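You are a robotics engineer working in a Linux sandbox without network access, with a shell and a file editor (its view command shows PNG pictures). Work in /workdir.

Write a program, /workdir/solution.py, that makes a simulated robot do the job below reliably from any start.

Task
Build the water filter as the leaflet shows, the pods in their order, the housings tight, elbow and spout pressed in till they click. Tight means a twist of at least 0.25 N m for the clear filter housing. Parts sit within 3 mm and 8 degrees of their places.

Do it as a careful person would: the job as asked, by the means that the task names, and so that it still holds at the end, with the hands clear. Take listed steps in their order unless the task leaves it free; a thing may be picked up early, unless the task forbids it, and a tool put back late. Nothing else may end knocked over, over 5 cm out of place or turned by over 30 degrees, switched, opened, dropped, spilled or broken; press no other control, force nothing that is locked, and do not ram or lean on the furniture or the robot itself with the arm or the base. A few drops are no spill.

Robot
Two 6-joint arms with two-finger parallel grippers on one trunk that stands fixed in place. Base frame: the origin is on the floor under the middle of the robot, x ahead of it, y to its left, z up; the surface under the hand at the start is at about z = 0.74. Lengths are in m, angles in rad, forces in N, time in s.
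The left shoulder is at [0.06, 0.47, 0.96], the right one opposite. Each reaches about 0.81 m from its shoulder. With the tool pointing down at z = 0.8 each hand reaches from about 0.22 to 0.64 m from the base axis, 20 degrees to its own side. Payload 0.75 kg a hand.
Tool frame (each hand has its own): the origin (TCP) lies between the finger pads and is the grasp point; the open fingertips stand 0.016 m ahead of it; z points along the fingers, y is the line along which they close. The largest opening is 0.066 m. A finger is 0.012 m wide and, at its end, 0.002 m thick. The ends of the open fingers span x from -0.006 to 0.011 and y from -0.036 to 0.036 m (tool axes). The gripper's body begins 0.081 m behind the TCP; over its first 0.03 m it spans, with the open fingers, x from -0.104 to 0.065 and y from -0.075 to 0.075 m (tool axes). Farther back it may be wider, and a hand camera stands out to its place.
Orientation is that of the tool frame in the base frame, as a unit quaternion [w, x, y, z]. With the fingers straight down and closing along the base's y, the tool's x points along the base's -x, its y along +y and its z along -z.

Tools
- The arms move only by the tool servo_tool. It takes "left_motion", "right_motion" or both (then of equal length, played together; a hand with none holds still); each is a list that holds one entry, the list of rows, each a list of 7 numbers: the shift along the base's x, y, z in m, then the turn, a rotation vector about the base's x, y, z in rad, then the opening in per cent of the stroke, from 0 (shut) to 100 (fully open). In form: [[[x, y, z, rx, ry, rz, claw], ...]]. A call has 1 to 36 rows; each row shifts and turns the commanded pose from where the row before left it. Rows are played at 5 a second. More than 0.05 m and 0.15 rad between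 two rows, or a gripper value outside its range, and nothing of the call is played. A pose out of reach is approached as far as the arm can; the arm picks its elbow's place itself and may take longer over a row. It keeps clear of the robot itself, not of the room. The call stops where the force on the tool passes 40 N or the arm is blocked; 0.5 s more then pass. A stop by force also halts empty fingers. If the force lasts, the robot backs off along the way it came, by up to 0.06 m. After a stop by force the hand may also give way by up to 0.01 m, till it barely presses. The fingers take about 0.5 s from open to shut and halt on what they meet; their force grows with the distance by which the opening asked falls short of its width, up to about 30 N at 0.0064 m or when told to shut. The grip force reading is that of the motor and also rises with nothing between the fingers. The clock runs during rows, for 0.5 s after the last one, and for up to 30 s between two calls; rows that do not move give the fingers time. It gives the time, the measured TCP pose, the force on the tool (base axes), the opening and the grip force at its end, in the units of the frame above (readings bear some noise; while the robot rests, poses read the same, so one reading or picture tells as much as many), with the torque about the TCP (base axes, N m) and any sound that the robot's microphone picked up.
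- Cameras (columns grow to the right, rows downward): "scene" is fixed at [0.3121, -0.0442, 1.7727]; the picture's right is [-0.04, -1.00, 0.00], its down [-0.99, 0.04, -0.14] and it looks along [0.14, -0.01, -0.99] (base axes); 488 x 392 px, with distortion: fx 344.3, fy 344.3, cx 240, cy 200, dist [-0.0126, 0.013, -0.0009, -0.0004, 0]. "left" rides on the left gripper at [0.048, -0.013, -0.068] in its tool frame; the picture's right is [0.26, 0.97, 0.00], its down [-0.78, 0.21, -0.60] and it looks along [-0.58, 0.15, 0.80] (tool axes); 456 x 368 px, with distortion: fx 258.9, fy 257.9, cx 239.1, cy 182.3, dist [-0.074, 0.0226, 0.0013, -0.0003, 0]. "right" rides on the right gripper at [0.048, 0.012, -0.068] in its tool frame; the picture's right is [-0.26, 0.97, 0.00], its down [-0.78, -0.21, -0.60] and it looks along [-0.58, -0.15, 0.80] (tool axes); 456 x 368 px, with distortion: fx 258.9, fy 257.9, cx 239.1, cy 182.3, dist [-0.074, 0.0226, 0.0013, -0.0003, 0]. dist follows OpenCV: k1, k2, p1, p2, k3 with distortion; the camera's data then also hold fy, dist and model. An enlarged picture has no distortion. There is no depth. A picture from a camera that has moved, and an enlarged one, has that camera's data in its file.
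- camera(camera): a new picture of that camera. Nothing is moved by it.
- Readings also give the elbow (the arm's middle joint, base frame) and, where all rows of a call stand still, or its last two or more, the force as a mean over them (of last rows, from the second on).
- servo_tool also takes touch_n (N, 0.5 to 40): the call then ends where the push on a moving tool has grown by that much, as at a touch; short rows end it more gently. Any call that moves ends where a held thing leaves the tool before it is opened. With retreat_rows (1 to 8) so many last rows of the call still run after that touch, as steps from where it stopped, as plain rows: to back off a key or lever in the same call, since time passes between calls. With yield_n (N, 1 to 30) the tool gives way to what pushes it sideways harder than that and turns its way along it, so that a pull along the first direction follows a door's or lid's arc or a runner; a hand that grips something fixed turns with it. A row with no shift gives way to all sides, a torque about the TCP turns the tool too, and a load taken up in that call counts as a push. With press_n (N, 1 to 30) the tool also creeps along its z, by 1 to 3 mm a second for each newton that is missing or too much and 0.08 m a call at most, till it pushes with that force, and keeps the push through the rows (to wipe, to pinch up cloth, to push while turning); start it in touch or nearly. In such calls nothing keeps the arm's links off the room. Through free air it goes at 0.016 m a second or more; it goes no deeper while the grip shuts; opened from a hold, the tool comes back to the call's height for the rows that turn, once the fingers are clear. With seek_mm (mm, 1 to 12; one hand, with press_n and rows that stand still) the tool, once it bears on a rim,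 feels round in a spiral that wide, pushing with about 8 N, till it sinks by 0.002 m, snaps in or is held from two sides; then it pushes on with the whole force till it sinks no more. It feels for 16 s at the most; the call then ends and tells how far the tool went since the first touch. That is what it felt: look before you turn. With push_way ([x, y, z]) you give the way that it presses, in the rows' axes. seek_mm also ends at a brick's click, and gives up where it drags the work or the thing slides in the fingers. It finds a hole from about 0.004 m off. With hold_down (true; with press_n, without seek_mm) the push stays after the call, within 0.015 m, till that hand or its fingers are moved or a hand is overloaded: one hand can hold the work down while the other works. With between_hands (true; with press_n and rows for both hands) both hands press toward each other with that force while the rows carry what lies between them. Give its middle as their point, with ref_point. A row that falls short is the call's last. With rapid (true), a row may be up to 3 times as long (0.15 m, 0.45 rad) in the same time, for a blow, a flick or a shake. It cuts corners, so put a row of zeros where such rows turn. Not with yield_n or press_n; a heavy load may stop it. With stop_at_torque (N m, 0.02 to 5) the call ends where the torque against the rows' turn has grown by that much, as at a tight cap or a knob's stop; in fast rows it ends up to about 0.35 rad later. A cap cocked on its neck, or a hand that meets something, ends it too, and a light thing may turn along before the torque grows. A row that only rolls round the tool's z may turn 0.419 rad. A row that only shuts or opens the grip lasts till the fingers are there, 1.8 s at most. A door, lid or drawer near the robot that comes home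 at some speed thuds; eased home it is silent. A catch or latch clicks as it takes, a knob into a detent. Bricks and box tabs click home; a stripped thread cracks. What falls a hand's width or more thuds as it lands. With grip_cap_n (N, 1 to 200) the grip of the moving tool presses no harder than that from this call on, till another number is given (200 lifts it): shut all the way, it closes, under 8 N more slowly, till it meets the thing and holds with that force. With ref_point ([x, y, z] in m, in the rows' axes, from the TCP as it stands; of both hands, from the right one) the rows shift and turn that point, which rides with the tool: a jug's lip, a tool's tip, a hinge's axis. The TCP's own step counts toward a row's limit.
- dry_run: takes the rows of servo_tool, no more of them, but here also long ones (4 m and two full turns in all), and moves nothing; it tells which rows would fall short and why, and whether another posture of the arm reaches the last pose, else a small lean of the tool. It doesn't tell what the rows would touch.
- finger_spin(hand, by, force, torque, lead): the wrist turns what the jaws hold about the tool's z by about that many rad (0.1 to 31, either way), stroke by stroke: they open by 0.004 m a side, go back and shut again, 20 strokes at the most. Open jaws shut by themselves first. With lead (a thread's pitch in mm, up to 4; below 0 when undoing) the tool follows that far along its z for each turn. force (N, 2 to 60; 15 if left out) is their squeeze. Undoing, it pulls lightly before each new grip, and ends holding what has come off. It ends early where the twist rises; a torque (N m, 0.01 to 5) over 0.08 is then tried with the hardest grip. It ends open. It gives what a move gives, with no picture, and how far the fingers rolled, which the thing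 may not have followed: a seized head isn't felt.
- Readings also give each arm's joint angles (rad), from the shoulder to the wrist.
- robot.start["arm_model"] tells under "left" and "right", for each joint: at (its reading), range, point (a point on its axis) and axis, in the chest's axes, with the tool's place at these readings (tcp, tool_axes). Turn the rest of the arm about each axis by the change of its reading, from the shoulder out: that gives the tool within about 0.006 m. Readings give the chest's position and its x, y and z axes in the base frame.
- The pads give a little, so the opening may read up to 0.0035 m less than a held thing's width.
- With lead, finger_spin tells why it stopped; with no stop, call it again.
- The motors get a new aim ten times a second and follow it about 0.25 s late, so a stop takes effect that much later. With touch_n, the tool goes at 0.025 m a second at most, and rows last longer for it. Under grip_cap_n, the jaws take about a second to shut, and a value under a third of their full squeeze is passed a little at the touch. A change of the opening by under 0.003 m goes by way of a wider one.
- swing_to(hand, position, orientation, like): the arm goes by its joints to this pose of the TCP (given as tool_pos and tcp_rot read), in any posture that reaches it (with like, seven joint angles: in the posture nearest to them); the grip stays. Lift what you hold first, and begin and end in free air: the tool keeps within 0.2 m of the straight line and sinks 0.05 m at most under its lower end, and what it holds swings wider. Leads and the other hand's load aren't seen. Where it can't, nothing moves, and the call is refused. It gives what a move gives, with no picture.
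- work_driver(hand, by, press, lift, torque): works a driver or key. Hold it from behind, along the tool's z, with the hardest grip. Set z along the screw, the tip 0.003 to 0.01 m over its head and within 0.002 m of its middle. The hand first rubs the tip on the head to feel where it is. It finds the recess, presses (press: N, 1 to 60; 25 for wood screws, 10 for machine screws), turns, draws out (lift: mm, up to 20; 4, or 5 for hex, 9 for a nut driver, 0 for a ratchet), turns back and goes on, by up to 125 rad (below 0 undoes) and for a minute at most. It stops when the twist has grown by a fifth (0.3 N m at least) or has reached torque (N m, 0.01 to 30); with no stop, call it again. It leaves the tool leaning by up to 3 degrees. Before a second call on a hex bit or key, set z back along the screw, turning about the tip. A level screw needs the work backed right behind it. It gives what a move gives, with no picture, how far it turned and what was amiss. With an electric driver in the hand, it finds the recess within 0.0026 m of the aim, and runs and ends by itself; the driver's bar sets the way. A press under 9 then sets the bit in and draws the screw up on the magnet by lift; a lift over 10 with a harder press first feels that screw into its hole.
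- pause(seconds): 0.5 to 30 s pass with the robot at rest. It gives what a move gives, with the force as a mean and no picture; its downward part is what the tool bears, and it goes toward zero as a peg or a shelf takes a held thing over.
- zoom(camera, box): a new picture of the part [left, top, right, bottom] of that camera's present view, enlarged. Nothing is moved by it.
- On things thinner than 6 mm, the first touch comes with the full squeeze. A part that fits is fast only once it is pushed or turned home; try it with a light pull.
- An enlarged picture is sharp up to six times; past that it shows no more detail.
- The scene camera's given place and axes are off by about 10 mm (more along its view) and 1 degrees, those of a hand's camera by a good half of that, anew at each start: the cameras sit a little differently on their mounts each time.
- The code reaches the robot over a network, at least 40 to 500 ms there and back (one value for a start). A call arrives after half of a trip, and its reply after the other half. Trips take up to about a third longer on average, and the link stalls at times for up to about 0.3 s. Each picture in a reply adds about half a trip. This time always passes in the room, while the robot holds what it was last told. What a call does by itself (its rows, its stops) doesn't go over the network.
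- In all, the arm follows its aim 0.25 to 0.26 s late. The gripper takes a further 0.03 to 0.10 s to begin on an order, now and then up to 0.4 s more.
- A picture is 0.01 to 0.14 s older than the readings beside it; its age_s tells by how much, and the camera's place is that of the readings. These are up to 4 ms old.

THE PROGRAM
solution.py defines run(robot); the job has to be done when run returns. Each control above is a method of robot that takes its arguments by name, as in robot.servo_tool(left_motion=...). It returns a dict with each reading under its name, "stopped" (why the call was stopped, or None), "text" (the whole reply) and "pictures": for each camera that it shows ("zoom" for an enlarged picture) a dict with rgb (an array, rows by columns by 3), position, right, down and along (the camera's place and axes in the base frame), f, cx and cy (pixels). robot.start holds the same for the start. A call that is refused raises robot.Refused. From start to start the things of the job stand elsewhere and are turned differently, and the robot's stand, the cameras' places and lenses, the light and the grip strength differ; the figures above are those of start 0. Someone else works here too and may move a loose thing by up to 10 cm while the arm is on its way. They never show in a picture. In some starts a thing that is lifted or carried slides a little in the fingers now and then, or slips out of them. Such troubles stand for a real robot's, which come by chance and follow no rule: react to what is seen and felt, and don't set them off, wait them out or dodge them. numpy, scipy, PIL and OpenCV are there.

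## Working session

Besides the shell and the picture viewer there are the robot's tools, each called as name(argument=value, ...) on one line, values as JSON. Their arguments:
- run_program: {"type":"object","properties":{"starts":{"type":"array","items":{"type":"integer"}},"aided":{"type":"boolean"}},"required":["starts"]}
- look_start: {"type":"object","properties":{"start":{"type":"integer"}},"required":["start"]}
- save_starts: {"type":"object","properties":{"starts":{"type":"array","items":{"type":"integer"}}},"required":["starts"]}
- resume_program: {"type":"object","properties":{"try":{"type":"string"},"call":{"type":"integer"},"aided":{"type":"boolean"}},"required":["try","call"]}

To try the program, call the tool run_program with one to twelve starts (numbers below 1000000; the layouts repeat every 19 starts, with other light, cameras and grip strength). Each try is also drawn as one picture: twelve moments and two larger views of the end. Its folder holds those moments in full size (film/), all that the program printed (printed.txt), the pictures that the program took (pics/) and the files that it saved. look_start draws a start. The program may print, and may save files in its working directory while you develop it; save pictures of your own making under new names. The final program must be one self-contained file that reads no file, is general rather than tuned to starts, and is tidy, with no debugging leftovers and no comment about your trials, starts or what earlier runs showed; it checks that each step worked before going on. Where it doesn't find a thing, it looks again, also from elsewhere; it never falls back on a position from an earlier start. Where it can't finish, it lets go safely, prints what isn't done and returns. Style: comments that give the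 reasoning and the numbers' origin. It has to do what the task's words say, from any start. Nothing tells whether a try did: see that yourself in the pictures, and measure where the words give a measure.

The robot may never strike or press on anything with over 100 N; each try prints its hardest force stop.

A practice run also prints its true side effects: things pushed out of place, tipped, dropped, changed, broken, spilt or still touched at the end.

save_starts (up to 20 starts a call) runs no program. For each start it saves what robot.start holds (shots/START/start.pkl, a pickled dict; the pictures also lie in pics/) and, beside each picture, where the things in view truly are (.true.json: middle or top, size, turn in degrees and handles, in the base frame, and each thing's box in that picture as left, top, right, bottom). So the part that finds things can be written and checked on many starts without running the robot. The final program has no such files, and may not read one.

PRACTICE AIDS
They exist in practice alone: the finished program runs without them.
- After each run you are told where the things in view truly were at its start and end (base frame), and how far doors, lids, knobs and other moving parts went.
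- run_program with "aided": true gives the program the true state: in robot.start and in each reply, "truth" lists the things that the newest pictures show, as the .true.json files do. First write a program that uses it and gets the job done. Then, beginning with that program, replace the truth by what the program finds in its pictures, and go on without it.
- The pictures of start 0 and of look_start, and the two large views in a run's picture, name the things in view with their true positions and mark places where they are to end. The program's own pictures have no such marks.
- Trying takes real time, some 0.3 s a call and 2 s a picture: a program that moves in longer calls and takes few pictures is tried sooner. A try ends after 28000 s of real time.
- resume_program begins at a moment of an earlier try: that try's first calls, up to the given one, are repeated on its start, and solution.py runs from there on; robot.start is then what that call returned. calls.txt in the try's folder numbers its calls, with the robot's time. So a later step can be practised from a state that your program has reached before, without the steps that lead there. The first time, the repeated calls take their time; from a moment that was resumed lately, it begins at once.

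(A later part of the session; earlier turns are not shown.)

```bash
cd /workdir && ls && wc -l parts/* && cat exp/dev.py
```

```text
build.py
exp
parts
pics
runs
shots
solution.py
src
start0
tmp
   108 parts/10_maths.py
   153 parts/20_shapes.py
   110 parts/25_kit.py
   307 parts/30_vision.py
   201 parts/40_arm.py
    66 parts/45_cameras.py
   248 parts/50_world.py
   219 parts/60_planning.py
   330 parts/70_hand.py
   358 parts/80_job.py
  2100 total
# ================================================================ DEV HARNESS
import pickle as _pk, os as _os, time as _time, traceback as _tb, json as _json, resource as _res
np.set_printoptions(precision=1, suppress=True, linewidth=200)
cv2.setNumThreads(1)
exec(open('/workdir/exp/draw.py').read())
_CFG = _json.load(open('/workdir/tmp/cfg.json'))
class _D: calls = 0; t = 0; n = 0; depth = 0; truth = {}; job = None; log = None; robot = None; t0 = _time.time(); mock = False; cur = None
def _log(*a):
    _D.log.write('%4d %6.1f ' % (_D.calls, _D.t) + ' ' * _D.depth + ' '.join(str(x) for x in a) + '\n'); _D.log.flush()
_print = print
def print(*a, **k):
    _log('PRINT', *a)
    if not str(a[0]).startswith('setback') or _D.mock: _print(*a, **k)
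class _Robot:
    def __init__(s, r): s._r = r; s.start = r.start; s.Refused = r.Refused
    def __getattr__(s, name):
        f = getattr(s._r, name)
        def g(**k):
            _D.calls += 1
            r = f(**k); _D.t = r.get('time_s', _D.t)
            if r.get('truth'): _D.truth[k.get('camera')] = (_D.calls, r['truth'])
            if r.get('stopped'): _log('STOP', name, r['stopped'], '|', r['text'][:260].replace('\n', ' '))
            if 'heard' in r.get('text', ''): _log('HEARD', r['text'].partition('heard')[2][:60].replace('\n', ' '))
            return r
        return g
def _names():
    N = {}
    for k, v in globals().items():
        if isinstance(v, Shape) or (isinstance(v, type) and v.__module__ == Shape.__module__): N[k] = v
        elif k in ('PODS', 'CARTRIDGES', 'FINGERS', 'PALMS'): N.update({f'{k}{i}': x for i, x in enumerate(v)})
    N['robot'] = _D.robot; N['PALM'] = copy(PALMS[0])
    return N
def _save(obj, path):
    ids = {id(v): k for k, v in _names().items()}
    class P(_pk.Pickler):
        def persistent_id(s, o):
            if isinstance(o, View): return ('view', [dict(p, rgb=cv2.imencode('.jpg', np.asarray(p['rgb'], np.uint8), [1, 97, cv2.IMWRITE_JPEG_SAMPLING_FACTOR, cv2.IMWRITE_JPEG_SAMPLING_FACTOR_444])[1]) for p in o.pictures], o.T, o.white, o.blockers)
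            return ids.get(id(o))
    with open(path, 'wb') as f: P(f).dump(obj)
def _load(path):
    N = _names(); seen = {}
    class U(_pk.Unpickler):
        def persistent_load(s, k):
            if isinstance(k, tuple):
                key = k[1][0]['rgb'].tobytes()
                if key not in seen: seen[key] = View([dict(p, rgb=cv2.imdecode(p['rgb'], 1)) for p in k[1]], *k[2:])
                return seen[key]
            return N[k]
    with open(path, 'rb') as f: return U(f).load()
Arm.palm = property(lambda s: PALMS[s.side == 'right'], lambda s, v: None)
_vi = View.__init__
def _vinit(s, pictures, T, white, blockers): _vi(s, pictures, T, white, blockers); s.white = white
View.__init__ = _vinit
def _fmt(x):
    if isinstance(x, Thing): return '%s@%s t%.0f' % (x.shape.name, (x.middle * 1e3).round(), angle_between(x.T[:3, 2], Z) / DEG)
    if isinstance(x, Move):
        if x is NO_MOVE: return 'NO_MOVE'
        o = '%s c%.1f' % (x.sites[0].hand.arm.side, x.cost)
        for s, k in list(zip(x.sites, x.choices))[::max(1, len(x.sites) - 1)]:
            T = s.stops(k)[0]; o += ' [%s c%.1f hd%.0f tl%.0f q%s]' % (_fmt(s.part), s.cost[k], np.arctan2(T[1, 2], T[0, 2]) / DEG, np.arccos(-T[2, 2]) / DEG, s.hand.arm.joints(T))
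        return o
    if isinstance(x, (Seat, str, bool, np.bool_)): return str(x)
    if isinstance(x, (float, np.floating)): return '%.3f' % x
    if isinstance(x, tuple): return ' '.join(_fmt(y) for y in x)
    if isinstance(x, Hand): return x.arm.side[0].upper()
    return ''
def _trace(cls, name, after=None, enter=True):
    f = getattr(cls, name, None)
    if f is None: return
    def g(*a, **k):
        if enter: _log(name, _fmt(a))
        _D.depth += 1; t = _time.process_time(); c = _D.calls
        try: r = f(*a, **k)
        finally: _D.depth -= 1
        if after: _log(name, '->', after(r, *a, **k), '(%dc %.1fs)' % (_D.calls - c, _time.process_time() - t))
        return r
    g.__name__ = name; setattr(cls, name, g)
def _true(part):
    """error against the truth, in the plate's frame"""
    W = _D.job.world; L = [t for c, T in sorted(_D.truth.values(), key=lambda x: -x[0]) if c > _D.calls - 2 for t in T]
    for t in L:
        if 'manifold' in t['name'] or 'base' in t['name']: _D.plate = t
    L = [t for t in L if all(w in t['name'] for w in part.shape.name.split())]
    if not L: return ''
    G = shift(np.round((W.plate.T[:3, 3] - [.548, -.03, 0]) / .05) * .05 * [1, 1, 0] + [.54807, -.0301, .7817]) @ inv(W.plate.T)
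    m = apply(G, part.middle); t = min(L, key=lambda t: norm(m - t['centre']))
    return 'TRUE err %s tilt %s' % ((m - t['centre']) * 1e3, t['tilt'])
def _picture(views, things, tag, about, plate=False, suffix=''):
    if _D.mock: return
    W = _D.job.world; ims = []; others = W.things()
    if plate: base, others = W.assembly(); things = things + [base]
    for v in views:
        near = norm(v.T[:3, 3] - about) < .25
        ims.append(draw(v, things, others, scale=400 / (v.high - v.low)[1], text=tag) if near else draw(v, things, others, scale=400, about=about, size=.18, text=tag))
    cv2.imwrite('v/%04d%s.jpg' % (_D.calls, suffix), np.hstack([i[:399] for i in ims]))
_study = Hand.study
def _vs(t): return ' | vs mouth %s foot %s yaw %.1f' % ((t.T - _D.cur.mouth())[:3, 3] * 1e3, (t.T - _D.cur.foot())[:3, 3] * 1e3, _D.cur.yaw(t) / DEG) if _D.cur else ''
def _keep(W, obj):
    if _CFG.get('keep') and not _D.mock:
        lv, W.last_view = W.last_view, None; _save(obj, 'v/%04d.pkl' % _D.calls); W.last_view = lv
def _st(s, views, *fr):
    W = s.world; p0 = W.plate.T; th = [f.subject for f in fr]; T0 = [t.T for t in th]; plate = len(views) > 1; v0 = views[-1].T
    _keep(W, (s, views, fr, _D.cur))
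    try: r = _study(s, views, *fr)
    finally: _picture(views, th, '%d %s' % (_D.calls, (th + [W.plate])[0].shape.name), th[0].anchor if th else _D.cur.foot()[:3, 3], plate)
    o = 'share %s' % np.array2string(np.array(_D.shares), precision=2)
    for t, T in zip(th, T0): o += ' | %s d%s r%.1f tilt %.1f' % (t.shape.name, (t.anchor - apply(T, t.shape.anchor)) * 1e3, angle_between(T[:3, 2], t.T[:3, 2]) / DEG, t.tilt / DEG)
    if plate: o += ' | plate %s cam %s' % (step_between(p0, W.plate.T)[[0, 1, 2, 5]] * 1e3, (apply(views[1].T @ inv(v0), p0[:3, 3]) - p0[:3, 3]) * 1e3)
    if plate and th: o += _vs(th[0])
    _log('study', o, _true(th[0]) if th else '')
    return r
Hand.study = _st
_inspect = World.inspect
def _ins(W, part):
    _D.views = []; T0 = part.T; r = _inspect(W, part); sh = _D.shares[0]; T, part.T = part.T, T0; _keep(W, (W, _D.views[-3:], part, _D.cur)); part.T = T
    _picture(_D.views[-3:], [part], '%d inspect' % _D.calls, part.anchor, True)
    _log('inspect', part.shape.name, r, 'share %.2f tilt %.1f' % (sh, part.tilt / DEG), _vs(part), _true(part))
    return r
World.inspect = _ins
_fit = fit
def fit(*a, **k):
    _D.shares = _fit(*a, **k)
    if _D.cur and len(a[1]) == 1 and getattr(a[1][0], 'done', 0) and len(a[2]) == 2:
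        t = a[1][0]; _log('core', t.shape.name, 'share %.2f tilt %.1f top %s' % (_D.shares[0], t.tilt / DEG, (apply(t.T, t.shape.length * Z) - _D.cur.foot()[:3, 3])[:2] * 1e3))
        _picture(a[2], [t], '%d core' % _D.calls, t.middle, False, 'c')
    return _D.shares
def _off(arm, T): d = step_between(T, arm.tool()); return 'off %s %.1fdeg' % (d[:3] * 1e3, norm(d[3:]) / DEG)
for _n in ('pick', 'insert', 'release', 'set_down', 'screw', 'calibrate', 'reach_for'): _trace(Hand, _n)
for _n in ('relay', 'fill', 'snap_in', 'screw_on'): _trace(Job, _n)
_trace(World, 'lose')
_trace(Job, 'access', lambda r, s, p, **k: _fmt(p) + ' %s %.1f' % (list(k), r), False); _trace(Job, 'plan', lambda r, *a, **k: _fmt(r), False); _trace(Job, 'stroke', lambda r, *a, **k: _fmt(r), False)
_trace(Arm, 'settle', lambda r, s, T, *a, **k: _off(s, T) + ' trim %s' % (s.trim * 1e3).round(), False)
_trace(Arm, 'grip', lambda r, s, *a, **k: 'w %.1f' % (s.width * 1e3), False)
_trace(Hand, 'advance', lambda r, s, T, *a, **k: _off(s.arm, T) + ' F %s' % s.arm.force, False)
_trace(Hand, 'travel', lambda r, s, q: _off(s.arm, s.arm.tool(q)) + ' q %s' % q, False)
_trace(Hand, 'twist', lambda r, s, a, *b, **k: '%.0f ' % (a / DEG) + _off(s.arm, s.arm.tool(s.arm.goal)) + ' Mz %.2f F %s' % (s.arm.torque[2], s.arm.force), False)
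_trace(Hand, 'hook', lambda r, s, T: _off(s.arm, T) + ' F %s' % s.arm.force, False); _trace(Job, 'look_round')
_trace(Hand, 'entered', lambda r, *a: r, False); _trace(Hand, 'press', lambda r, *a: r, False)
_trace(Camera, 'calibrate', lambda r, s, *a: '%.2f %s %s' % (r, s.arm.base_error * 1e3, s.arm.joint_error * 1e3), False)
_view = World.view
def _vw(s, camera, *a, **k):
    v = _view(s, camera, *a, **k)
    if camera is s.camera: _D.scene = v
    _D.views = getattr(_D, 'views', [])[-2:] + [v]
    return v
World.view = _vw
def _sv(r, W, *a, **k):
    if not _D.mock: cv2.imwrite('v/s%04d.jpg' % _D.calls, draw(_D.scene, W.things(), scale=760, about=W.board.T[:3, 3] + .05 * X, size=.8, text=_os.path.basename(_os.getcwd()) + ' %d' % _D.calls))
    return 'missing %s weak %s' % ([k.name for k in W.missing], [(t.shape.name, round(float(x), 2)) for t, x in W.seen.items() if x < .5 and t in W.things() and not getattr(t, 'done', 0)])
_trace(World, 'survey', _sv, False)
_search = World.search
def _se(s, kind, views, *a):
    if not _D.mock and getattr(_D, 'saved', 0) != _D.calls: _D.saved = _D.calls; _save((s, views), 'v/search%04d.pkl' % _D.calls)
    n = len(s.parts); _search(s, kind, views, *a); _log('search', kind.name, [_fmt(p) for p in s.parts[n:]])
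World.search = _se
class _Enough(BaseException): pass
_persist = Job.persist
def _ps(s, step, *a, **k):
    _D.n += 1
    if _D.n <= getattr(s, '_skip', 0): return
    _D.cur = a[0] if a and isinstance(a[0], Seat) else None
    if _D.n > 4 and step.__name__ != 'free_hands':
        a0 = a[0] if a else ''
        try: s.free_hands()
        except Setback as e: _log('setback before checkpoint', e)
        if not _D.mock and (step.__name__ == 'fill' or not getattr(_D, 'first', 0)):
            _D.first = 1; _D.robot.pause(seconds=.5); s._skip = _D.n - 1; _save(s, 'ck_%04d.pkl' % _D.calls); _log('CHECKPOINT', step.__name__, a0, 'real %.0fs cpu %.0fs mem %dMB' % (_time.time() - _D.t0, _time.process_time(), _res.getrusage(0).ru_maxrss / 1024))
        if _CFG.get('until') and _CFG['until'] in f'{step.__name__} {a0}' or _os.path.exists('/workdir/tmp/halt'): raise _Enough
    if 'tries' in _CFG: k['tries'] = _CFG['tries']
    return _persist(s, step, *a, **k)
Job.persist = _ps
_Job, _run = Job, run
_ji = Job.__init__
def _jinit(s, robot):
    if _D.resume: s.__dict__.update(_load(_D.resume).__dict__)
    else: _ji(s, robot)
    _D.job = s
Job.__init__ = _jinit
def run(robot):
    _os.makedirs('v', exist_ok=True); _D.log = open('log.txt', 'w'); _D.robot = _Robot(robot); _D.resume = None
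    if robot.start.get('time_s', 0) > 1:
        _D.resume = _CFG['resume']; _D.calls = int(_D.resume[-8:-4])
    try: _run(_D.robot)
    except _Enough: pass
    except Exception: _log(_tb.format_exc()); _print('CRASH', _tb.format_exc().splitlines()[-1])
    _log('END', sum(bool(s.part) for s in _D.job.seats), 'seats; real %.0fs cpu %.0fs' % (_time.time() - _D.t0, _time.process_time()))
_route = route
def route(arm, q, obstacles, load):
    try: return _route(arm, q, obstacles, load)
    except Setback:
        stops = [arm.goal, raised(arm, arm.goal, 1.0), raised(arm, q, 1.0), q]
        for n, (a, b) in enumerate(zip(stops, stops[1:])):
            path = np.linspace(a, b, 20); P = np.concatenate([arm_points(arm, path, max(arm.opening, arm.width)), apply(arm.tool(path), load)], 1); m = P.shape[1]
            _log('ROUTE leg', n, a, arm.tool(a)[:3, 3] * 1e3, [(t.shape.name, round(d.min() * 1e3), int(i[d.argmin()] // m), (apply(inv(arm.tool(a)), P[0, i[d.argmin()] % m]) * 1e3).round().tolist()) for t, i, d in nearby(P.reshape(-1, 3), obstacles, .01) if d.min() < .004])
        raise
```

```bash
cd /workdir && cat parts/70_hand.py parts/80_job.py
```

```text
# ---------------------------------------------------------------- what one hand can do
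# For the calibration: bearing from the shoulder (degrees outward), reach, height,
# the spot along the plate that is looked at, and the roll. They spread all six joints.
OUTLOOKS = ((-10, 0.47, 0.98, 0.09, -25), (-30, 0.33, 1.03, 0.06, 25), (-45, 0.48, 1.03, 0.04, 50),
            (-65, 0.5, 0.99, 0.0, 15), (-55, 0.36, 0.99, 0.06, -30), (-38, 0.54, 0.98, 0.09, -40),
            (-22, 0.54, 0.98, 0.11, -55), (-28, 0.52, 0.97, 0.06, 0), (-10, 0.52, 1.0, 0.09, 15))
HOVER = 7 * MM
PITCH, SCREWED = 2 * MM, 6.6 * MM    # a housing sinks that far with each turn, and in all
THREAD = 1.4 * SCREWED / PITCH * 2 * np.pi
TIGHT = 0.33            # N m: a third more than the task asks


class Hand:
    def __init__(self, world, arm):
        self.world, self.arm, self.eye = world, arm, world.eyes[arm]
        self.other = next(eye for eye in world.eyes.values() if eye is not self.eye)
        # What it holds, that part's pose in the tool's frame, its width and the spot of it between the pads.
        self.part = self.hold = self.width = self.spot = None
        self.mishaps = []       # tool poses at which something went wrong

    def obstacles(self, *but):
        return self.world.things(self.part, *but) + self.other.arm.bodies()

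    def travel(self, q):
        load = apply(self.hold, self.part.shape.surface) if self.part else np.zeros((0, 3))
        self.arm.play(self.arm.tour(route(self.arm, q, self.obstacles(), load)))
        if self.part:
            self.part.T = self.arm.tool() @ self.hold

    def lift(self):
        """Goes up till the fingers and their load are free."""
        arm = self.arm
        rise = headroom(Thing(self.part.shape, arm.tool() @ self.hold), self.obstacles()) if self.part else 0.04
        arm.play([raised(arm, arm.goal, height) for height in arm.tool()[2, 3] + rise * eased(int(rise / 0.012) + 2)])

    def park(self):
        """Stands out of the scene camera's way, with the plate in view between the open fingers."""
        arm, plate = self.arm, self.world.plate
        place = np.array([0.33, 0.44 * arm.sign - 0.01, 1.0])
        x, y, _ = (plate.T[:3, 3] if plate else 0.55 * X) - place
        q = arm.joints(shift(place) @ leaning(np.arctan2(y, x), 42 * DEG))
        arm.opening = 0 if self.part else STROKE
        if plate and norm(q - arm.goal) > 0.1:
            self.travel(q)
        if arm.adrift:
            arm.swing(q)
        arm.trim = np.zeros(6)

    def look_out(self, bearing, reach, height, aside, roll):
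        arm = self.arm
        place = arm.shoulder * (1 - Z) + apply(turn(Z, bearing * DEG * arm.sign), reach * X) + height * Z
        x, y, z = apply(self.world.plate.T, aside * arm.sign * Y) - place
        tilt = np.arctan2(np.hypot(x, y), -z) - 14 * DEG
        arm.play(arm.tour(arm.follow([shift(place) @ leaning(np.arctan2(y, x), tilt, roll * DEG * arm.sign)])))

    def calibrate(self):
        arm, world, shots = self.arm, self.world, []
        for outlook in (None, *OUTLOOKS):
            if outlook:
                self.look_out(*outlook)
            shots.append((arm.q, self.eye.snap(), world.blockers(self.eye)))
        if self.eye.calibrate(shots, world.landmarks(), world.things()) > 2:
            raise Setback(f"the {arm.side} arm's pictures disagree")

    # -- looking

    def view(self):
        view = self.world.view(self.eye)
        view.shaded = True
        return view

    def sees(self, part, tilt):
        """Measures a loose part, which may be tilted that much more or less; tells whether it is there."""
        freedom = Freedom(part, 3 * MM, (tilt, tilt, 0.08), shift(part.anchor))
        return fit([freedom], [part], [self.view()], self.world.things())[0] > 0.38

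    def slippage(self, slide=2 * MM, swing=0.06):
        """How the held part may have moved: along the pads, and about the line between them."""
        return Freedom(self.part, (slide, 0.6 * MM, slide), (0.02, swing, 0.02), self.arm.tool() @ shift(PADS))

    def study_load(self, view):
        """Measures how the part is held; tells whether it was made out."""
        if self.empty():
            raise Setback(f"the {self.part.shape.name} has slipped out")
        part, tool = self.part, self.arm.tool()
        part.T = tool @ shift(-apply(self.hold, self.spot) * Y) @ self.hold     # the fingers centre it
        seen = best_fit(part, [view], self.world.things(), self.slippage(), self.slippage(9 * MM, 0.25)) > 0.35
        if seen:
            self.hold = inv(tool) @ part.T
        part.T = tool @ self.hold
        return seen

    def study_site(self, spot):
        """Measures the plate round a spot, and the held part, with this hand's camera and from the side."""
        world, own, loads = self.world, self.view(), [self.part] if self.part else []
        if loads and not self.study_load(own):
            raise Setback(f"the {self.part.shape.name} is not as it was taken")
        points = np.vstack([spot + 0.02 * spokes(1, 1), *(apply(part.T, part.shape.box) for part in loads)])
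        cameras = [self.other] + [world.camera for part in loads if part.shape.pointed]    # a turn shows from above
        outer = [world.view(camera, around(points)) for camera in cameras]
        base, others = world.assembly()
        freedoms = [world.register(view, base, others) for view in outer] + [self.slippage() for _ in loads]
        # The plate is taken to be where this arm finds it, so that the arm's small errors drop out.
        whole = Freedom(base, 2 * MM, (0.004, 0.004, 0.012), shift(spot), riders=outer)
        fit([whole], [base, *loads], [own, *outer], others)
        if fit([whole, *freedoms], [base, *loads], [own, *outer], others, roam=False)[0] < 0.25:
            raise Setback("the base plate is not where it was")
        before, world.plate.T = world.plate.T, base.T
        world.carry_along(world.plate, before, loads)
        if loads:
            self.hold = inv(self.arm.tool()) @ self.part.T

    def empty(self):
        return self.part is None or self.arm.width < 0.5 * self.width

    # -- taking up and letting go

    def reach_for(self, part, site, choice, by_plate=False):
        """Brings the open fingers round the part, going by what the hand's camera shows of it, or of the plate."""
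        arm = self.arm
        expected = part.T = site.part.T
        arm.opening, site.part = site.grasps.openings[choice], part
        self.travel(arm.follow([site.stops(choice)[1]])[0])
        level = min(abs(abs(tilt) - part.tilt) for tilt in (0, np.pi, *part.shape.rests)) < 0.01
        for _ in range(3):
            at, back, _ = site.stops(choice)
            arm.settle(back, at, 1.3 * MM, 3)
            if by_plate:
                self.study_site(part.anchor)
            else:
                part.T = expected
                if not self.sees(part, 0.012 if level else 0.06):
                    part.T = expected
                    self.world.doubted.append(part)
                    self.world.lose(part)
                    raise Setback(f"the {part.shape.name} is not where it was")
            if norm((site.stops(choice)[0] - at)[:3, 3]) < 2.2 * MM:
                break
        at = site.stops(choice)[0]
        bite = apply(part.T, part.shape.surface)[:, 2].max() - apply(at, finger_points(arm.width)[0])[:, 2].min()
        # To get a ring that lies flat, the fingertips have to be right down on the ground.
        self.advance(shift(-3 * MM * Z) @ at if bite < 5 * MM else at)

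    def advance(self, T, speed=0.07):
        """Slides to T, and makes up for what the arm stays short."""
        arm = self.arm
        way = unit((T - arm.tool(arm.goal))[:3, 3])
        arm.slide(T, speed)
        short = (T - arm.tool())[:3, 3] @ way
        if short > 1.3 * MM:
            arm.slide(shift(min(short, 4 * MM) * way) @ T)

    def grasp(self, part, site, choice):
        arm, width = self.arm, site.grasps.widths[choice]
        arm.grip(0)
        if not -4.5 * MM < arm.width - width < 2.5 * MM:     # the pads give, so the opening reads less
            arm.grip(site.grasps.openings[choice])
            raise Setback(f"the fingers did not get the {part.shape.name}")
        self.part, self.width, self.spot = part, width, apply(site.grasps.poses[choice], PADS)
        self.hold = inv(arm.tool()) @ part.T

    def pick(self, part, site, choice):
        self.mishaps.append(site.stops(choice)[0])
        self.reach_for(part, site, choice)
        self.grasp(part, site, choice)
        part.holder = None
        self.arm.slide(shift(site.rise * Z) @ self.arm.tool(self.arm.goal))
        self.study_load(self.view())
        self.mishaps.pop()

    def grasps(self):
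        return present_grasps(self.part.shape, self.hold, self.width)

    def release(self, holder=None):
        """Takes any push off the part, opens and draws back."""
        arm, part, grasps, tool = self.arm, self.part, self.grasps(), self.arm.tool()
        part.T, part.holder = tool @ self.hold, holder
        if norm((arm.tool(arm.goal) - tool)[:3, 3]) > 4.5 * MM:
            arm.slide(tool)
        self.part = None
        self.world.seen.pop(part, None)
        arm.grip(grasps.openings[0])
        arm.slide(drawn_back(arm.tool(arm.goal), grasps.backs[0]), 0.08)

    def withdraw(self):
        """Gets the fingers away from whatever they are at."""
        arm = self.arm
        if gaps(apply(arm.tool(), finger_points(arm.width)[0]), self.world.things(), 0.02).min() < 0.015:
            arm.grip(max(arm.opening, arm.width + 0.018))
            try:
                arm.slide(drawn_back(arm.tool(arm.goal), 0.045))
            except Setback:
                self.lift()

    def upright_at(self, T):
        """The tool pose that has the held part at T, up to a turn about the axis of a round one."""
        if not self.part.shape.pointed:
            now = self.arm.tool(self.arm.goal) @ self.hold
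            T = pose(rot(arc(now[:3, 2], T[:3, 2])) @ now[:3, :3], T[:3, 3])
        return T @ inv(self.hold)

    def carry(self, sites):
        """Takes the held part to just above the best of the sites; gives its pose there."""
        move = best_site(sites)
        if move is NO_MOVE:
            raise Setback(f"the {self.part.shape.name} cannot be put there as it is held")
        at, _, lifted = move.sites[0].stops(move.choices[0])
        self.travel(self.arm.follow([lifted])[0])
        return at @ self.hold

    def set_down(self, T):
        part = self.part
        self.study_load(self.view())
        self.arm.settle(self.upright_at(shift(0.012 * Z) @ T), within=2 * MM, tries=2)
        self.arm.slide(self.upright_at(shift(-MM * Z) @ T), 0.03)
        self.release()
        self.world.lose(part)       # it may roll or tip, so it is searched for afresh

    # -- putting into place

    def insert(self, seat, yaw):
        """Lowers the held part onto its seat and lets go; tells whether it went in."""
        arm, part = self.arm, self.part
        depth = min(seat.depth - seat.drop, 9 * MM)
        self.study_site(seat.mouth()[:3, 3])
        if part.tilt > 8 * DEG:         # it has swung in the fingers, so the arm's posture must be chosen anew
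            return False
        if seat.over:
            self.line_up(seat, shift((seat.over + HOVER) * Z), 1.8 * MM)
        if part.shape is RING:
            self.hook(seat, depth)
        else:
            self.line_up(seat, shift(HOVER * Z) @ turn(Z, yaw), 1.1 * MM)
            self.advance(self.upright_at(shift(-depth * Z) @ seat.mouth(yaw)), 0.035)
        if not self.entered(seat, depth):
            self.mishaps.append(self.upright_at(seat.foot(yaw)))
            return False
        if seat.depth - seat.drop > depth + MM:
            if seat.column:     # the tube leans in its hole: stand it up first, or it would bind
                arm.slide(self.upright_at(shift((seat.depth - depth - 4 * MM) * Z) @ seat.foot(yaw)))
            self.advance(self.upright_at(shift(seat.drop * Z) @ seat.foot(yaw)), 0.05)
        miss = (seat.foot() - arm.tool() @ self.hold)[:3, 3]
        if norm(miss) > seat.drop + 0.012:
            raise Setback(f"the {part.shape.name} has gone astray")
        if seat.column and norm(miss[:2]) > 1.5 * MM:     # nothing but the hand centres a stack of pods
            arm.settle(self.upright_at(shift(2 * MM * Z) @ seat.foot()), within=1.2 * MM, tries=3)
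        self.release(self.world.plate)
        return True

    def line_up(self, seat, offset, within):
        """Holds the part at that offset from the mouth, by what the cameras see of the two."""
        for attempt in range(1, 5):
            self.arm.settle(self.upright_at(seat.mouth() @ offset), within=within, tries=4)
            self.study_site(seat.mouth()[:3, 3])
            miss = inv(seat.mouth() @ offset) @ self.part.T
            if norm(miss[:3, 3] * (1, 1, 0.25)) < within * attempt ** 0.3 and miss[2, 2] > np.cos(3 * DEG):
                return

    def hook(self, seat, depth):
        """Slips the ring over its boss.

        Lowered level, a ring that is a millimetre off swivels between the pads and hangs on the rim.
        So its near side is dipped and drawn against the boss, which lets the far side pass.
        """
        ahead = unit(np.cross((inv(seat.mouth()) @ self.arm.tool())[:3, 1], Z))
        first, *rest = (shift(forward * MM * ahead + up * Z) @ turn(np.cross(ahead, Z), dip * DEG) for forward, up, dip in (
            (-4.5, HOVER, 10), (-4.5, -3.5 * MM, 10), (3, -3.5 * MM, 10), (1.5, -depth, 0)))     # mm, m, degrees
        self.line_up(seat, first, 1.1 * MM)
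        for offset in rest:
            self.arm.slide(self.upright_at(seat.mouth() @ offset), 0.035)

    def entered(self, seat, depth):
        """Whether the part has passed the mouth; if it sits on the rim, it is first stirred a little."""
        arm, part = self.arm, self.part

        def inside():
            return (seat.mouth() - arm.tool() @ self.hold)[2, 3] > 0.5 * depth
        if not inside():
            centre = arm.tool(arm.goal)
            arm.play(arm.follow([*(shift(4 * MM * spokes(1, 0.5)) @ centre), centre]))
        self.study_site(seat.mouth()[:3, 3])
        return inside() and part.tilt < 11 * DEG and norm((part.T - seat.mouth())[:2, 3]) < 6 * MM

    def twist(self, angle, about, step, **options):
        """Turns the tool about the upright line through a point, step radians a row."""
        start = self.arm.tool(self.arm.goal)
        rows = int(abs(angle) / step) + 2
        self.arm.play(self.arm.follow(swivel(start, about, np.outer(np.arange(1, rows + 1) / rows, angle * Z))), **options)

    def screw(self, part, move, angle, slack):
        """Turns a housing stroke by stroke, till two strokes running have ended at the torque.

        slack is how far it surely runs free. Past that the strokes are slow, since a stop comes late.
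        """
        arm, site, choice, turned, stops = self.arm, move.sites[0], move.choices[0], 0, 0
< truncated lines 296-388 >
...OSS, 1) for y in STATIONS]
    for kind, y in (*zip(CARTRIDGES, STATIONS), *product(PODS, STATIONS[2:]), *product([CAP], STATIONS)):
        column = [seat for seat in seats if seat.y == y and seat.kind is not RING]
        foot = BOSS + sum(seat.kind.length for seat in column[1:]) / MM
        seats.append(Seat(plate, kind, y, foot, TUBE.length / MM, 0.5, column=column))
    # A housing's home here is where it lands on the thread. The middle one is turned while there is most room.
    seats += [Seat(plate, HOUSING, y, 10.3, BOSS, -0.5, over=96) for y in sorted(STATIONS, key=abs)]
    return seats + [Seat(plate, kind, y, -STEM, 0, 3) for kind, y in zip((ELBOW, SPOUT), PORTS)]


class Job:
    def __init__(self, robot):
        self.sounds = []
        arms = [Arm(robot, side, self.sounds) for side in ("left", "right")]
        self.world = World(robot, arms)
        self.hands = [Hand(self.world, arm) for arm in arms]
        self.seats = []

    def persist(self, step, *arguments, tries=6):
        """Does a step; after a setback it frees the hands and has another go."""
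        for left in range(tries)[::-1]:
            try:
                self.free_hands()
                return step(*arguments)
            except Setback as setback:
                print(f"setback: {setback}")
                if not left:
                    raise

    def free_hands(self):
        for hand in self.hands:
            if hand.part and hand.empty():
                self.world.lose(hand.part)
                hand.part = None
            if hand.part and hand.part.holder:
                hand.release(hand.part.holder)
            elif hand.part:
                hand.lift()
                hand.study_load(hand.view())
                hand.set_down(hand.carry(self.ways_down(hand, self.rests(hand.part, anyhow=True))))
            hand.withdraw()
            hand.park()

    def get_ready(self):
        self.world.take_stock()
        self.seats = leaflet_seats(self.world.plate)

    # -- choosing moves

    def places(self, part, targets=None, without=(), added=()):
        """For each target (a pose of the part and its extra cost; else where it lies), both hands' sites."""
        if targets is None:
            ends = [part.T] + [swivel(part.T, part.middle, np.pi * part.T[:3, 0])] * part.shape.two_ended
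            spins = [0] if part.shape.pointed else [0, 3.3, 6.7]     # these fill the gaps between the grips' bearings
            targets = [(T @ turn(Z, spin * DEG), 0) for T in ends for spin in spins]
        obstacles = [[*hand.obstacles(part, *without), *added] for hand in self.hands]
        return [[Site(hand, Thing(part.shape, T), all_grasps(part.shape), things, extra)
                 for hand, things in zip(self.hands, obstacles)] for T, extra in targets]

    def access(self, part, **changes):
        """The cost of the easiest grasp of the part where it lies."""
        return best_site(sum(self.places(part, **changes), [])).cost

    def ways_down(self, hand, targets):
        grasps, obstacles = hand.grasps(), hand.obstacles()
        return [Site(hand, Thing(hand.part.shape, T), grasps, obstacles, extra) for T, extra in targets]

    def rests(self, part, anyhow=False):
        """Free poses on the board for a part that has to change hands or be taken another way.

        anyhow adds, as a last resort, poses with its present tilt.
        """
        world, kind = self.world, part.shape
        things = [thing for thing in world.things(part) if thing.shape not in (BOARD, TABLE)]
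        loose = [other for other in world.parts if other is not part and not other.holder]
        spots = apply(world.board.T, grid(np.arange(-0.14, 0.05, 0.02), np.arange(-0.32, 0.33, 0.02), [0]))
        # A ring is much easier to take from a bar than from the board.
        targets = [(bar.T @ shift(BAR.high[2] * Z), REGRIP) for bar in world.fixtures if kind is RING and bar.shape is BAR
                   and all(norm(other.middle - bar.middle) > 0.05 for other in world.parts if other is not part)]
        attitudes = [(turn(X, tilt), REGRIP * (1 + (kind is RING))) for tilt in kind.rests]
        for R, cost in attitudes + [(pose(part.T[:3, :3]), 10 * REGRIP)] * anyhow:
            lying = abs(R[2, 2]) < 0.9999
            for yaw in np.arange(0, 360, 30 if lying else 360) * DEG:
                poses = shift(spots) @ resting(kind, turn(Z, yaw) @ R)
                points = apply(poses, kind.surface[::4])
                room, elbow_room = (gaps(points.reshape(-1, 3), group, reach).reshape(len(poses), -1).min(1)
                                    for group, reach in ((things, 0.04), (loose, 0.1)))
                room = np.minimum(room, (BOARD.high - np.abs(apply(inv(world.board.T), points)))[..., :2].min((1, 2)))
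                costs = np.where(room > 0.012, cost + 2 * lying + 60 * (0.04 - room) + 30 * (0.1 - elbow_room), np.inf)
                targets += [(poses[k], costs[k]) for k in peaks(-costs, spots, 0.05, 30)]
        return targets

    @staticmethod
    def goals(seat):
        """A fitting may go in pointing any way, since it can be turned in its port."""
        yaws = np.arange(-180, 180, 20) * DEG if seat.kind.pointed else [0]
        return [(shift(seat.drop * Z) @ seat.foot(yaw), 3 * abs(yaw)) for yaw in yaws]

    def plan(self, part, seats, direct=True):
        """The next move on the part's way to one of the seats, and whether it ends there."""
        start, goal = self.places(part), self.places(part, [goal for seat in seats for goal in self.goals(seat)])
        straight = best_chain([start, goal]) if direct else NO_MOVE
        if straight.cost < 2.5 * REGRIP:
            return straight, True
        rests = self.places(part, self.rests(part))
        move = min(straight, best_chain([start, rests, goal]), key=lambda move: move.cost)
        if move is NO_MOVE:
            move = best_chain([start, rests, rests, goal])
        return move, move is straight and move is not NO_MOVE

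    def candidates(self, seat):
        """The parts that could fill a seat; like parts go to their seats in the order they lie from left to right."""
        parts = [part for part in self.world.parts if part.shape is seat.kind and not part.done]
        rank = sum(other.kind is seat.kind and not other.part and other.y < seat.y for other in self.seats)
        ys = sorted(part.middle[1] for part in parts)[:rank + 1]
        return sorted(parts, key=lambda part: abs(part.middle[1] - ys[-1]) + 0.1 * part.middle[0])

    def stroke(self, part, angle):
        """The best grasp for turning a standing part toward that angle, and how far it gets."""
        turns, best = np.linspace(0, angle, int(abs(angle) / (20 * DEG)) + 2), (np.inf, NO_MOVE, 0)
        for hand in self.hands:
            obstacles = hand.obstacles(part)
            sites = [Site(hand, Thing(part.shape, part.T @ turn(Z, yaw)), all_grasps(part.shape), obstacles, rise=0)
                     for yaw in turns]
            for count in range(2, len(turns) + 1):
                move = best_move(sites[:count], rigid=True)
                best = min(best, ((move.cost / count + 2) / (count - 1), move, turns[count - 1]), key=lambda way: way[0])
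        if best[1] is NO_MOVE:
            raise Setback(f"there is no room to turn the {part.shape.name}")
        return best[1:]

    # -- the steps

    def relay(self, part, move):
        """Lays the part on the board where the move ends, or else as near as its hold allows."""
        hand, target = move.sites[0].hand, move.sites[1].part
        hand.pick(part, move.sites[0], move.choices[0])
        hand.set_down(hand.carry(self.ways_down(hand, [(target.T, 0)])))
        hand.park()
        self.world.survey()

    def move_aside(self, part):
        move, _ = self.plan(part, [seat for seat in self.seats if seat.kind is part.shape and not seat.part], direct=False)
        if move is not NO_MOVE:
            self.relay(part, move)

    def uncover(self, part):
        """Moves a neighbour aside if that makes the part much easier to get at."""
        saving = self.access(part) - 2 * REGRIP
        for other in self.world.parts:
            if saving > 0 and other is not part and not other.holder and norm(other.middle - part.middle) < 0.16:
                if self.access(part, without=[other]) + self.access(other) < saving:
                    return self.move_aside(other)

    def fetch_early(self):
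        """Brings to the front what would be hard to get at behind the growing filter."""
        self.world.survey()
        kinds = [seat.kind for seat in self.seats]
        for part in sorted((part for part in self.world.parts if not part.holder), key=self.access):
            earlier = self.seats[:kinds.index(part.shape) + kinds.count(part.shape) - 1]
            used = [other for other in self.world.parts if other.shape in kinds[:kinds.index(part.shape)]]
            later = self.access(part, without=used, added=[Thing(seat.kind, seat.foot()) for seat in earlier])
            if later > 2 * REGRIP and part in self.world.parts:
                self.uncover(part)
            if later > REGRIP and part in self.world.parts and self.access(part) + REGRIP < later:
                self.move_aside(part)

    def occupant(self, seat):
        """The part that is at the seat, freshly measured; one that is missing may have dropped onto it."""
        world, T = self.world, seat.foot()
        for part in [part for part in world.parts if part.shape is seat.kind and not part.done]:
            if norm((part.T - T)[:2, 3]) < 0.015:
                world.lose(part)
                T = part.T
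        part = Part(seat.kind, T, world.plate)
        if seat.kind in world.missing and world.inspect(part):
            world.add(part)
            return part

    def look_round(self):
        """Searches for what is missing from other sides."""
        views = []
        for hand in self.hands:
            for outlook in OUTLOOKS[::3]:
                hand.look_out(*outlook)
                views.append(self.world.view(hand.eye))
            hand.park()
        self.world.survey(views)

    def gauge(self, seat):
        """Measures how the seat's tube leans. It has about a millimetre of play in the boss and in each part on it."""
        tube, foot = seat.column[0].part, seat.column[0].foot()[:3, 3]
        guide = seat.column[-1].top() - foot if seat.column[1:] else 2 * BOSS * MM * Z
        tube.T = along(guide, foot)
        freedom = Freedom(tube, (0.4 * MM, 0.4 * MM, 0.4 * MM), np.array([1, 1, 0]) * MM / guide[2])
        if not self.world.inspect(tube, freedom):
            freedom.use(np.zeros(6))

    def place(self, part, move, seat):
        hand = move.sites[0].hand
        for _ in range(4):
            if seat.column:
                hand.park()
                self.gauge(seat)
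            if not hand.part:
                hand.pick(part, move.sites[0], move.choices[0])
            if hand.insert(seat, seat.yaw(hand.carry(self.ways_down(hand, self.goals(seat))))):
                return
            hand.lift()
        raise Setback(f"the {seat} does not go in")

    def bring(self, seat):
        """Gets a part to stand in the seat."""
        for _ in range(8):
            self.free_hands()
            there = self.occupant(seat)
            # A housing may have been screwed down already, and a fitting stands higher till it is pressed in.
            if there and seat.holds(there, -2.2 * MM - SCREWED * (seat.kind is HOUSING), (2.2 + 3 * seat.kind.pointed) * MM):
                return there
            self.world.survey()
            if not self.candidates(seat):
                self.look_round()
            for part in [there] if there else self.candidates(seat):
                self.uncover(part)
                move, direct = self.plan(part, [seat]) if part in self.world.parts else (NO_MOVE, False)
                if move is not NO_MOVE:
                    break
            else:
                raise Setback(f"no {seat.kind.name} is within reach")
            if direct:
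                self.place(part, move, seat)
            else:
                self.relay(part, move)
        raise Setback(f"the {seat} does not sit right")

    def screw_on(self, seat, part):
        height = seat.height(part)
        part.T = seat.foot() @ shift(height * Z)
        move, angle = self.stroke(part, -159 * DEG)
        move.sites[0].hand.screw(part, move, angle, (min(height, 0) + SCREWED - MM) / PITCH * 2 * np.pi)
        self.free_hands()
        part.T = seat.foot() @ shift(-0.7 * SCREWED * Z)
        if not (self.world.inspect(part) and seat.holds(part, -SCREWED - 2.5 * MM, -SCREWED + 1.8 * MM)):
            raise Setback(f"the {seat} is stuck short of its ring")

    def snap_in(self, seat, part):
        """Turns a fitting in its port till it points at the robot, and presses it home."""
        for _ in range(6):
            yaw = seat.yaw(part.T)
            if self.hands[0].latched() and seat.holds(part) and abs(yaw) < 5 * DEG:
                return
            # The long spout has to swing round on the side away from the housings.
            outward = np.sign(seat.y) * np.pi / 2 * (seat.kind is SPOUT)
            wanted, part.T = wrap(-yaw - outward) + outward, seat.foot(yaw) @ shift(MM * Z)
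            move, angle = self.stroke(part, wanted)
            hand = move.sites[0].hand
            hand.reach_for(part, move.sites[0], move.choices[0], by_plate=True)
            hand.grasp(part, move.sites[0], move.choices[0])
            hand.twist(angle, part.T[:3, 3], 0.1)
            for _ in range(3 * (angle == wanted)):
                hand.study_site(part.anchor)
                if abs(seat.yaw(part.T)) < 2.5 * DEG:
                    hand.press()
                    break
                hand.twist(-seat.yaw(part.T), part.T[:3, 3], 0.03)
            else:
                hand.release(self.world.plate)
            self.free_hands()
            if not self.world.inspect(part):
                break
        raise Setback(f"the {seat} has not clicked home")

    def fill(self, seat):
        part = self.bring(seat)
        if seat.kind is HOUSING:
            self.screw_on(seat, part)
        elif seat.kind.pointed:
            self.snap_in(seat, part)
        seat.take(part)
        self.sounds.clear()

    def build(self):
        self.persist(self.get_ready)
        for hand in self.hands:
            self.persist(hand.calibrate)
        self.persist(self.world.survey)
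        self.persist(self.fetch_early)
        for seat in self.seats:
            self.persist(self.fill, seat)


def run(robot):
    job = Job(robot)
    try:
        job.build()
    except Setback:
        print("not done:", ", ".join(str(seat) for seat in job.seats if not seat.part) or "the whole job")
    try:
        job.persist(job.free_hands)
    except Setback:
        print("not done: getting the hands clear")
```

```bash
cd /workdir && sed -n 290,330p parts/70_hand.py; sed -n 1,65p parts/80_job.py
```

```text
    def screw(self, part, move, angle, slack):
        """Turns a housing stroke by stroke, till two strokes running have ended at the torque.

        slack is how far it surely runs free. Past that the strokes are slow, since a stop comes late.
        """
        arm, site, choice, turned, stops = self.arm, move.sites[0], move.choices[0], 0, 0
        self.reach_for(part, site, choice, by_plate=True)
        start, axis = site.stops(choice)[0], part.middle
        while turned < THREAD:
            self.grasp(part, site, choice)
            try:
                self.twist(angle, axis, 0.13 if turned - angle < slack and not stops else 0.05, stop_at_torque=TIGHT)
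                stops = 0
            except Stopped:
                if "torque" not in str(arm.reply["stopped"]):
                    raise
                stops += 1
            stroke = abs(step_between(start, arm.tool())[5])
            if stops > 1 and stroke < 25 * DEG:
                return self.release(self.world.plate)
            turned, self.part, arm.opening = turned + max(stroke, 25 * DEG), None, STROKE
            way_back = np.outer(np.linspace(-stroke, 0, int(stroke / 0.14) + 2), Z)
            arm.play([arm.goal, arm.goal, *arm.follow(swivel(start, axis, way_back))])
            if norm((arm.tool() - start)[:3, 3] * (1, 1, 0.5)) > 2.2 * MM:
                arm.settle(start, swivel(start, axis, -0.1 * angle * Z), 1.5 * MM, 2)
        raise Setback("the housing does not get tight")

    def latched(self):
        """A fitting snaps as it goes home and pops if it comes loose again."""
        return self.arm.sounds[-1:] in (["snap"], ["click"])

    def press(self):
        """Pushes straight down, harder and harder, till the held part is heard to snap in, and lets go."""
        arm = self.arm
        rest, give = arm.aim, -arm.jacobian(arm.q)[2] / STIFFNESS
        for force in range(3, 18, 2):     # it takes about 6 N, and the pads slide at about 15
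            if not self.latched():
                arm.send(np.linspace(arm.aim, rest + force * give, 4)[1:])
        arm.opening = self.grasps().openings[0]     # shut fingers would draw it out as the push ends
        arm.send(np.linspace(arm.aim, rest, 4))
        self.release(self.world.plate)
# ---------------------------------------------------------------- the job
REGRIP = 6      # what setting a part down and taking it up anew adds to a plan's cost


class Seat:
    """Where a part belongs.

    In mm: its place along the plate, the height of its foot when home and when it starts to
    enter, how far above home the fingers let go, and how far above the mouth it has to pass
    over other parts. column holds the seats of the tube that it goes on and of what is on that.
    """

    def __init__(self, plate, kind, y, foot, mouth, drop, over=0, column=()):
        self.plate, self.kind, self.y, self.column = plate, kind, y, column
        self.home = shift(MM * (y * Y + foot * Z))
        self.depth, self.drop, self.over = (mouth - foot) * MM, drop * MM, over * MM
        self.part = None

    def __str__(self):
        return self.kind.name + (f" at station {STATIONS.index(self.y) + 1}" if self.y in STATIONS else "")

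    def foot(self, yaw=0.0):
        return self.plate.T @ self.home @ turn(Z, yaw)

    def top(self):
        return apply(self.part.T, self.kind.length * Z)

    def mouth(self, yaw=0.0):
        T = self.foot(yaw) @ shift(self.depth * Z)
        if self.column:
            T[:2, 3] = self.column[0].top()[:2]
        return T

    def yaw(self, T):
        M = inv(self.foot()) @ T
        return np.arctan2(M[1, 0], M[0, 0]) * self.kind.pointed

    def height(self, part):
        return apply(inv(self.foot()), part.T[:3, 3])[2]

    def aside(self, part):
        return apply(inv(self.foot()), part.anchor) * (1 - Z)

    def holds(self, part, low=-2.2 * MM, high=2.2 * MM):
        """Whether the part stands here, inside the task's 3 mm and 8 degrees."""
        return norm(self.aside(part)) < 2.5 * MM + 2 * MM * (self.kind is TUBE) and (
            low < self.height(part) < high and part.tilt < 6.5 * DEG)

    def take(self, part):
        """Counts the part as done. Only what is on a tube has play to the side."""
        offset = self.aside(part) * bool(self.column) - SCREWED * (self.kind is HOUSING) * Z
        self.part, part.done, part.T = part, True, self.foot() @ shift(offset)


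def leaflet_seats(plate):
    """All seats in the leaflet's order."""
    seats = [Seat(plate, RING, y, 0, BOSS, 5.5) for y in STATIONS]      # the fingertips reach below a ring
    seats += [Seat(plate, TUBE, y, 0, BOSS, 1) for y in STATIONS]
    for kind, y in (*zip(CARTRIDGES, STATIONS), *product(PODS, STATIONS[2:]), *product([CAP], STATIONS)):
        column = [seat for seat in seats if seat.y == y and seat.kind is not RING]
        foot = BOSS + sum(seat.kind.length for seat in column[1:]) / MM
        seats.append(Seat(plate, kind, y, foot, TUBE.length / MM, 0.5, column=column))
    # A housing's home here is where it lands on the thread. The middle one is turned while there is most room.
    seats += [Seat(plate, HOUSING, y, 10.3, BOSS, -0.5, over=96) for y in sorted(STATIONS, key=abs)]
    return seats + [Seat(plate, kind, y, -STEM, 0, 3) for kind, y in zip((ELBOW, SPOUT), PORTS)]
```

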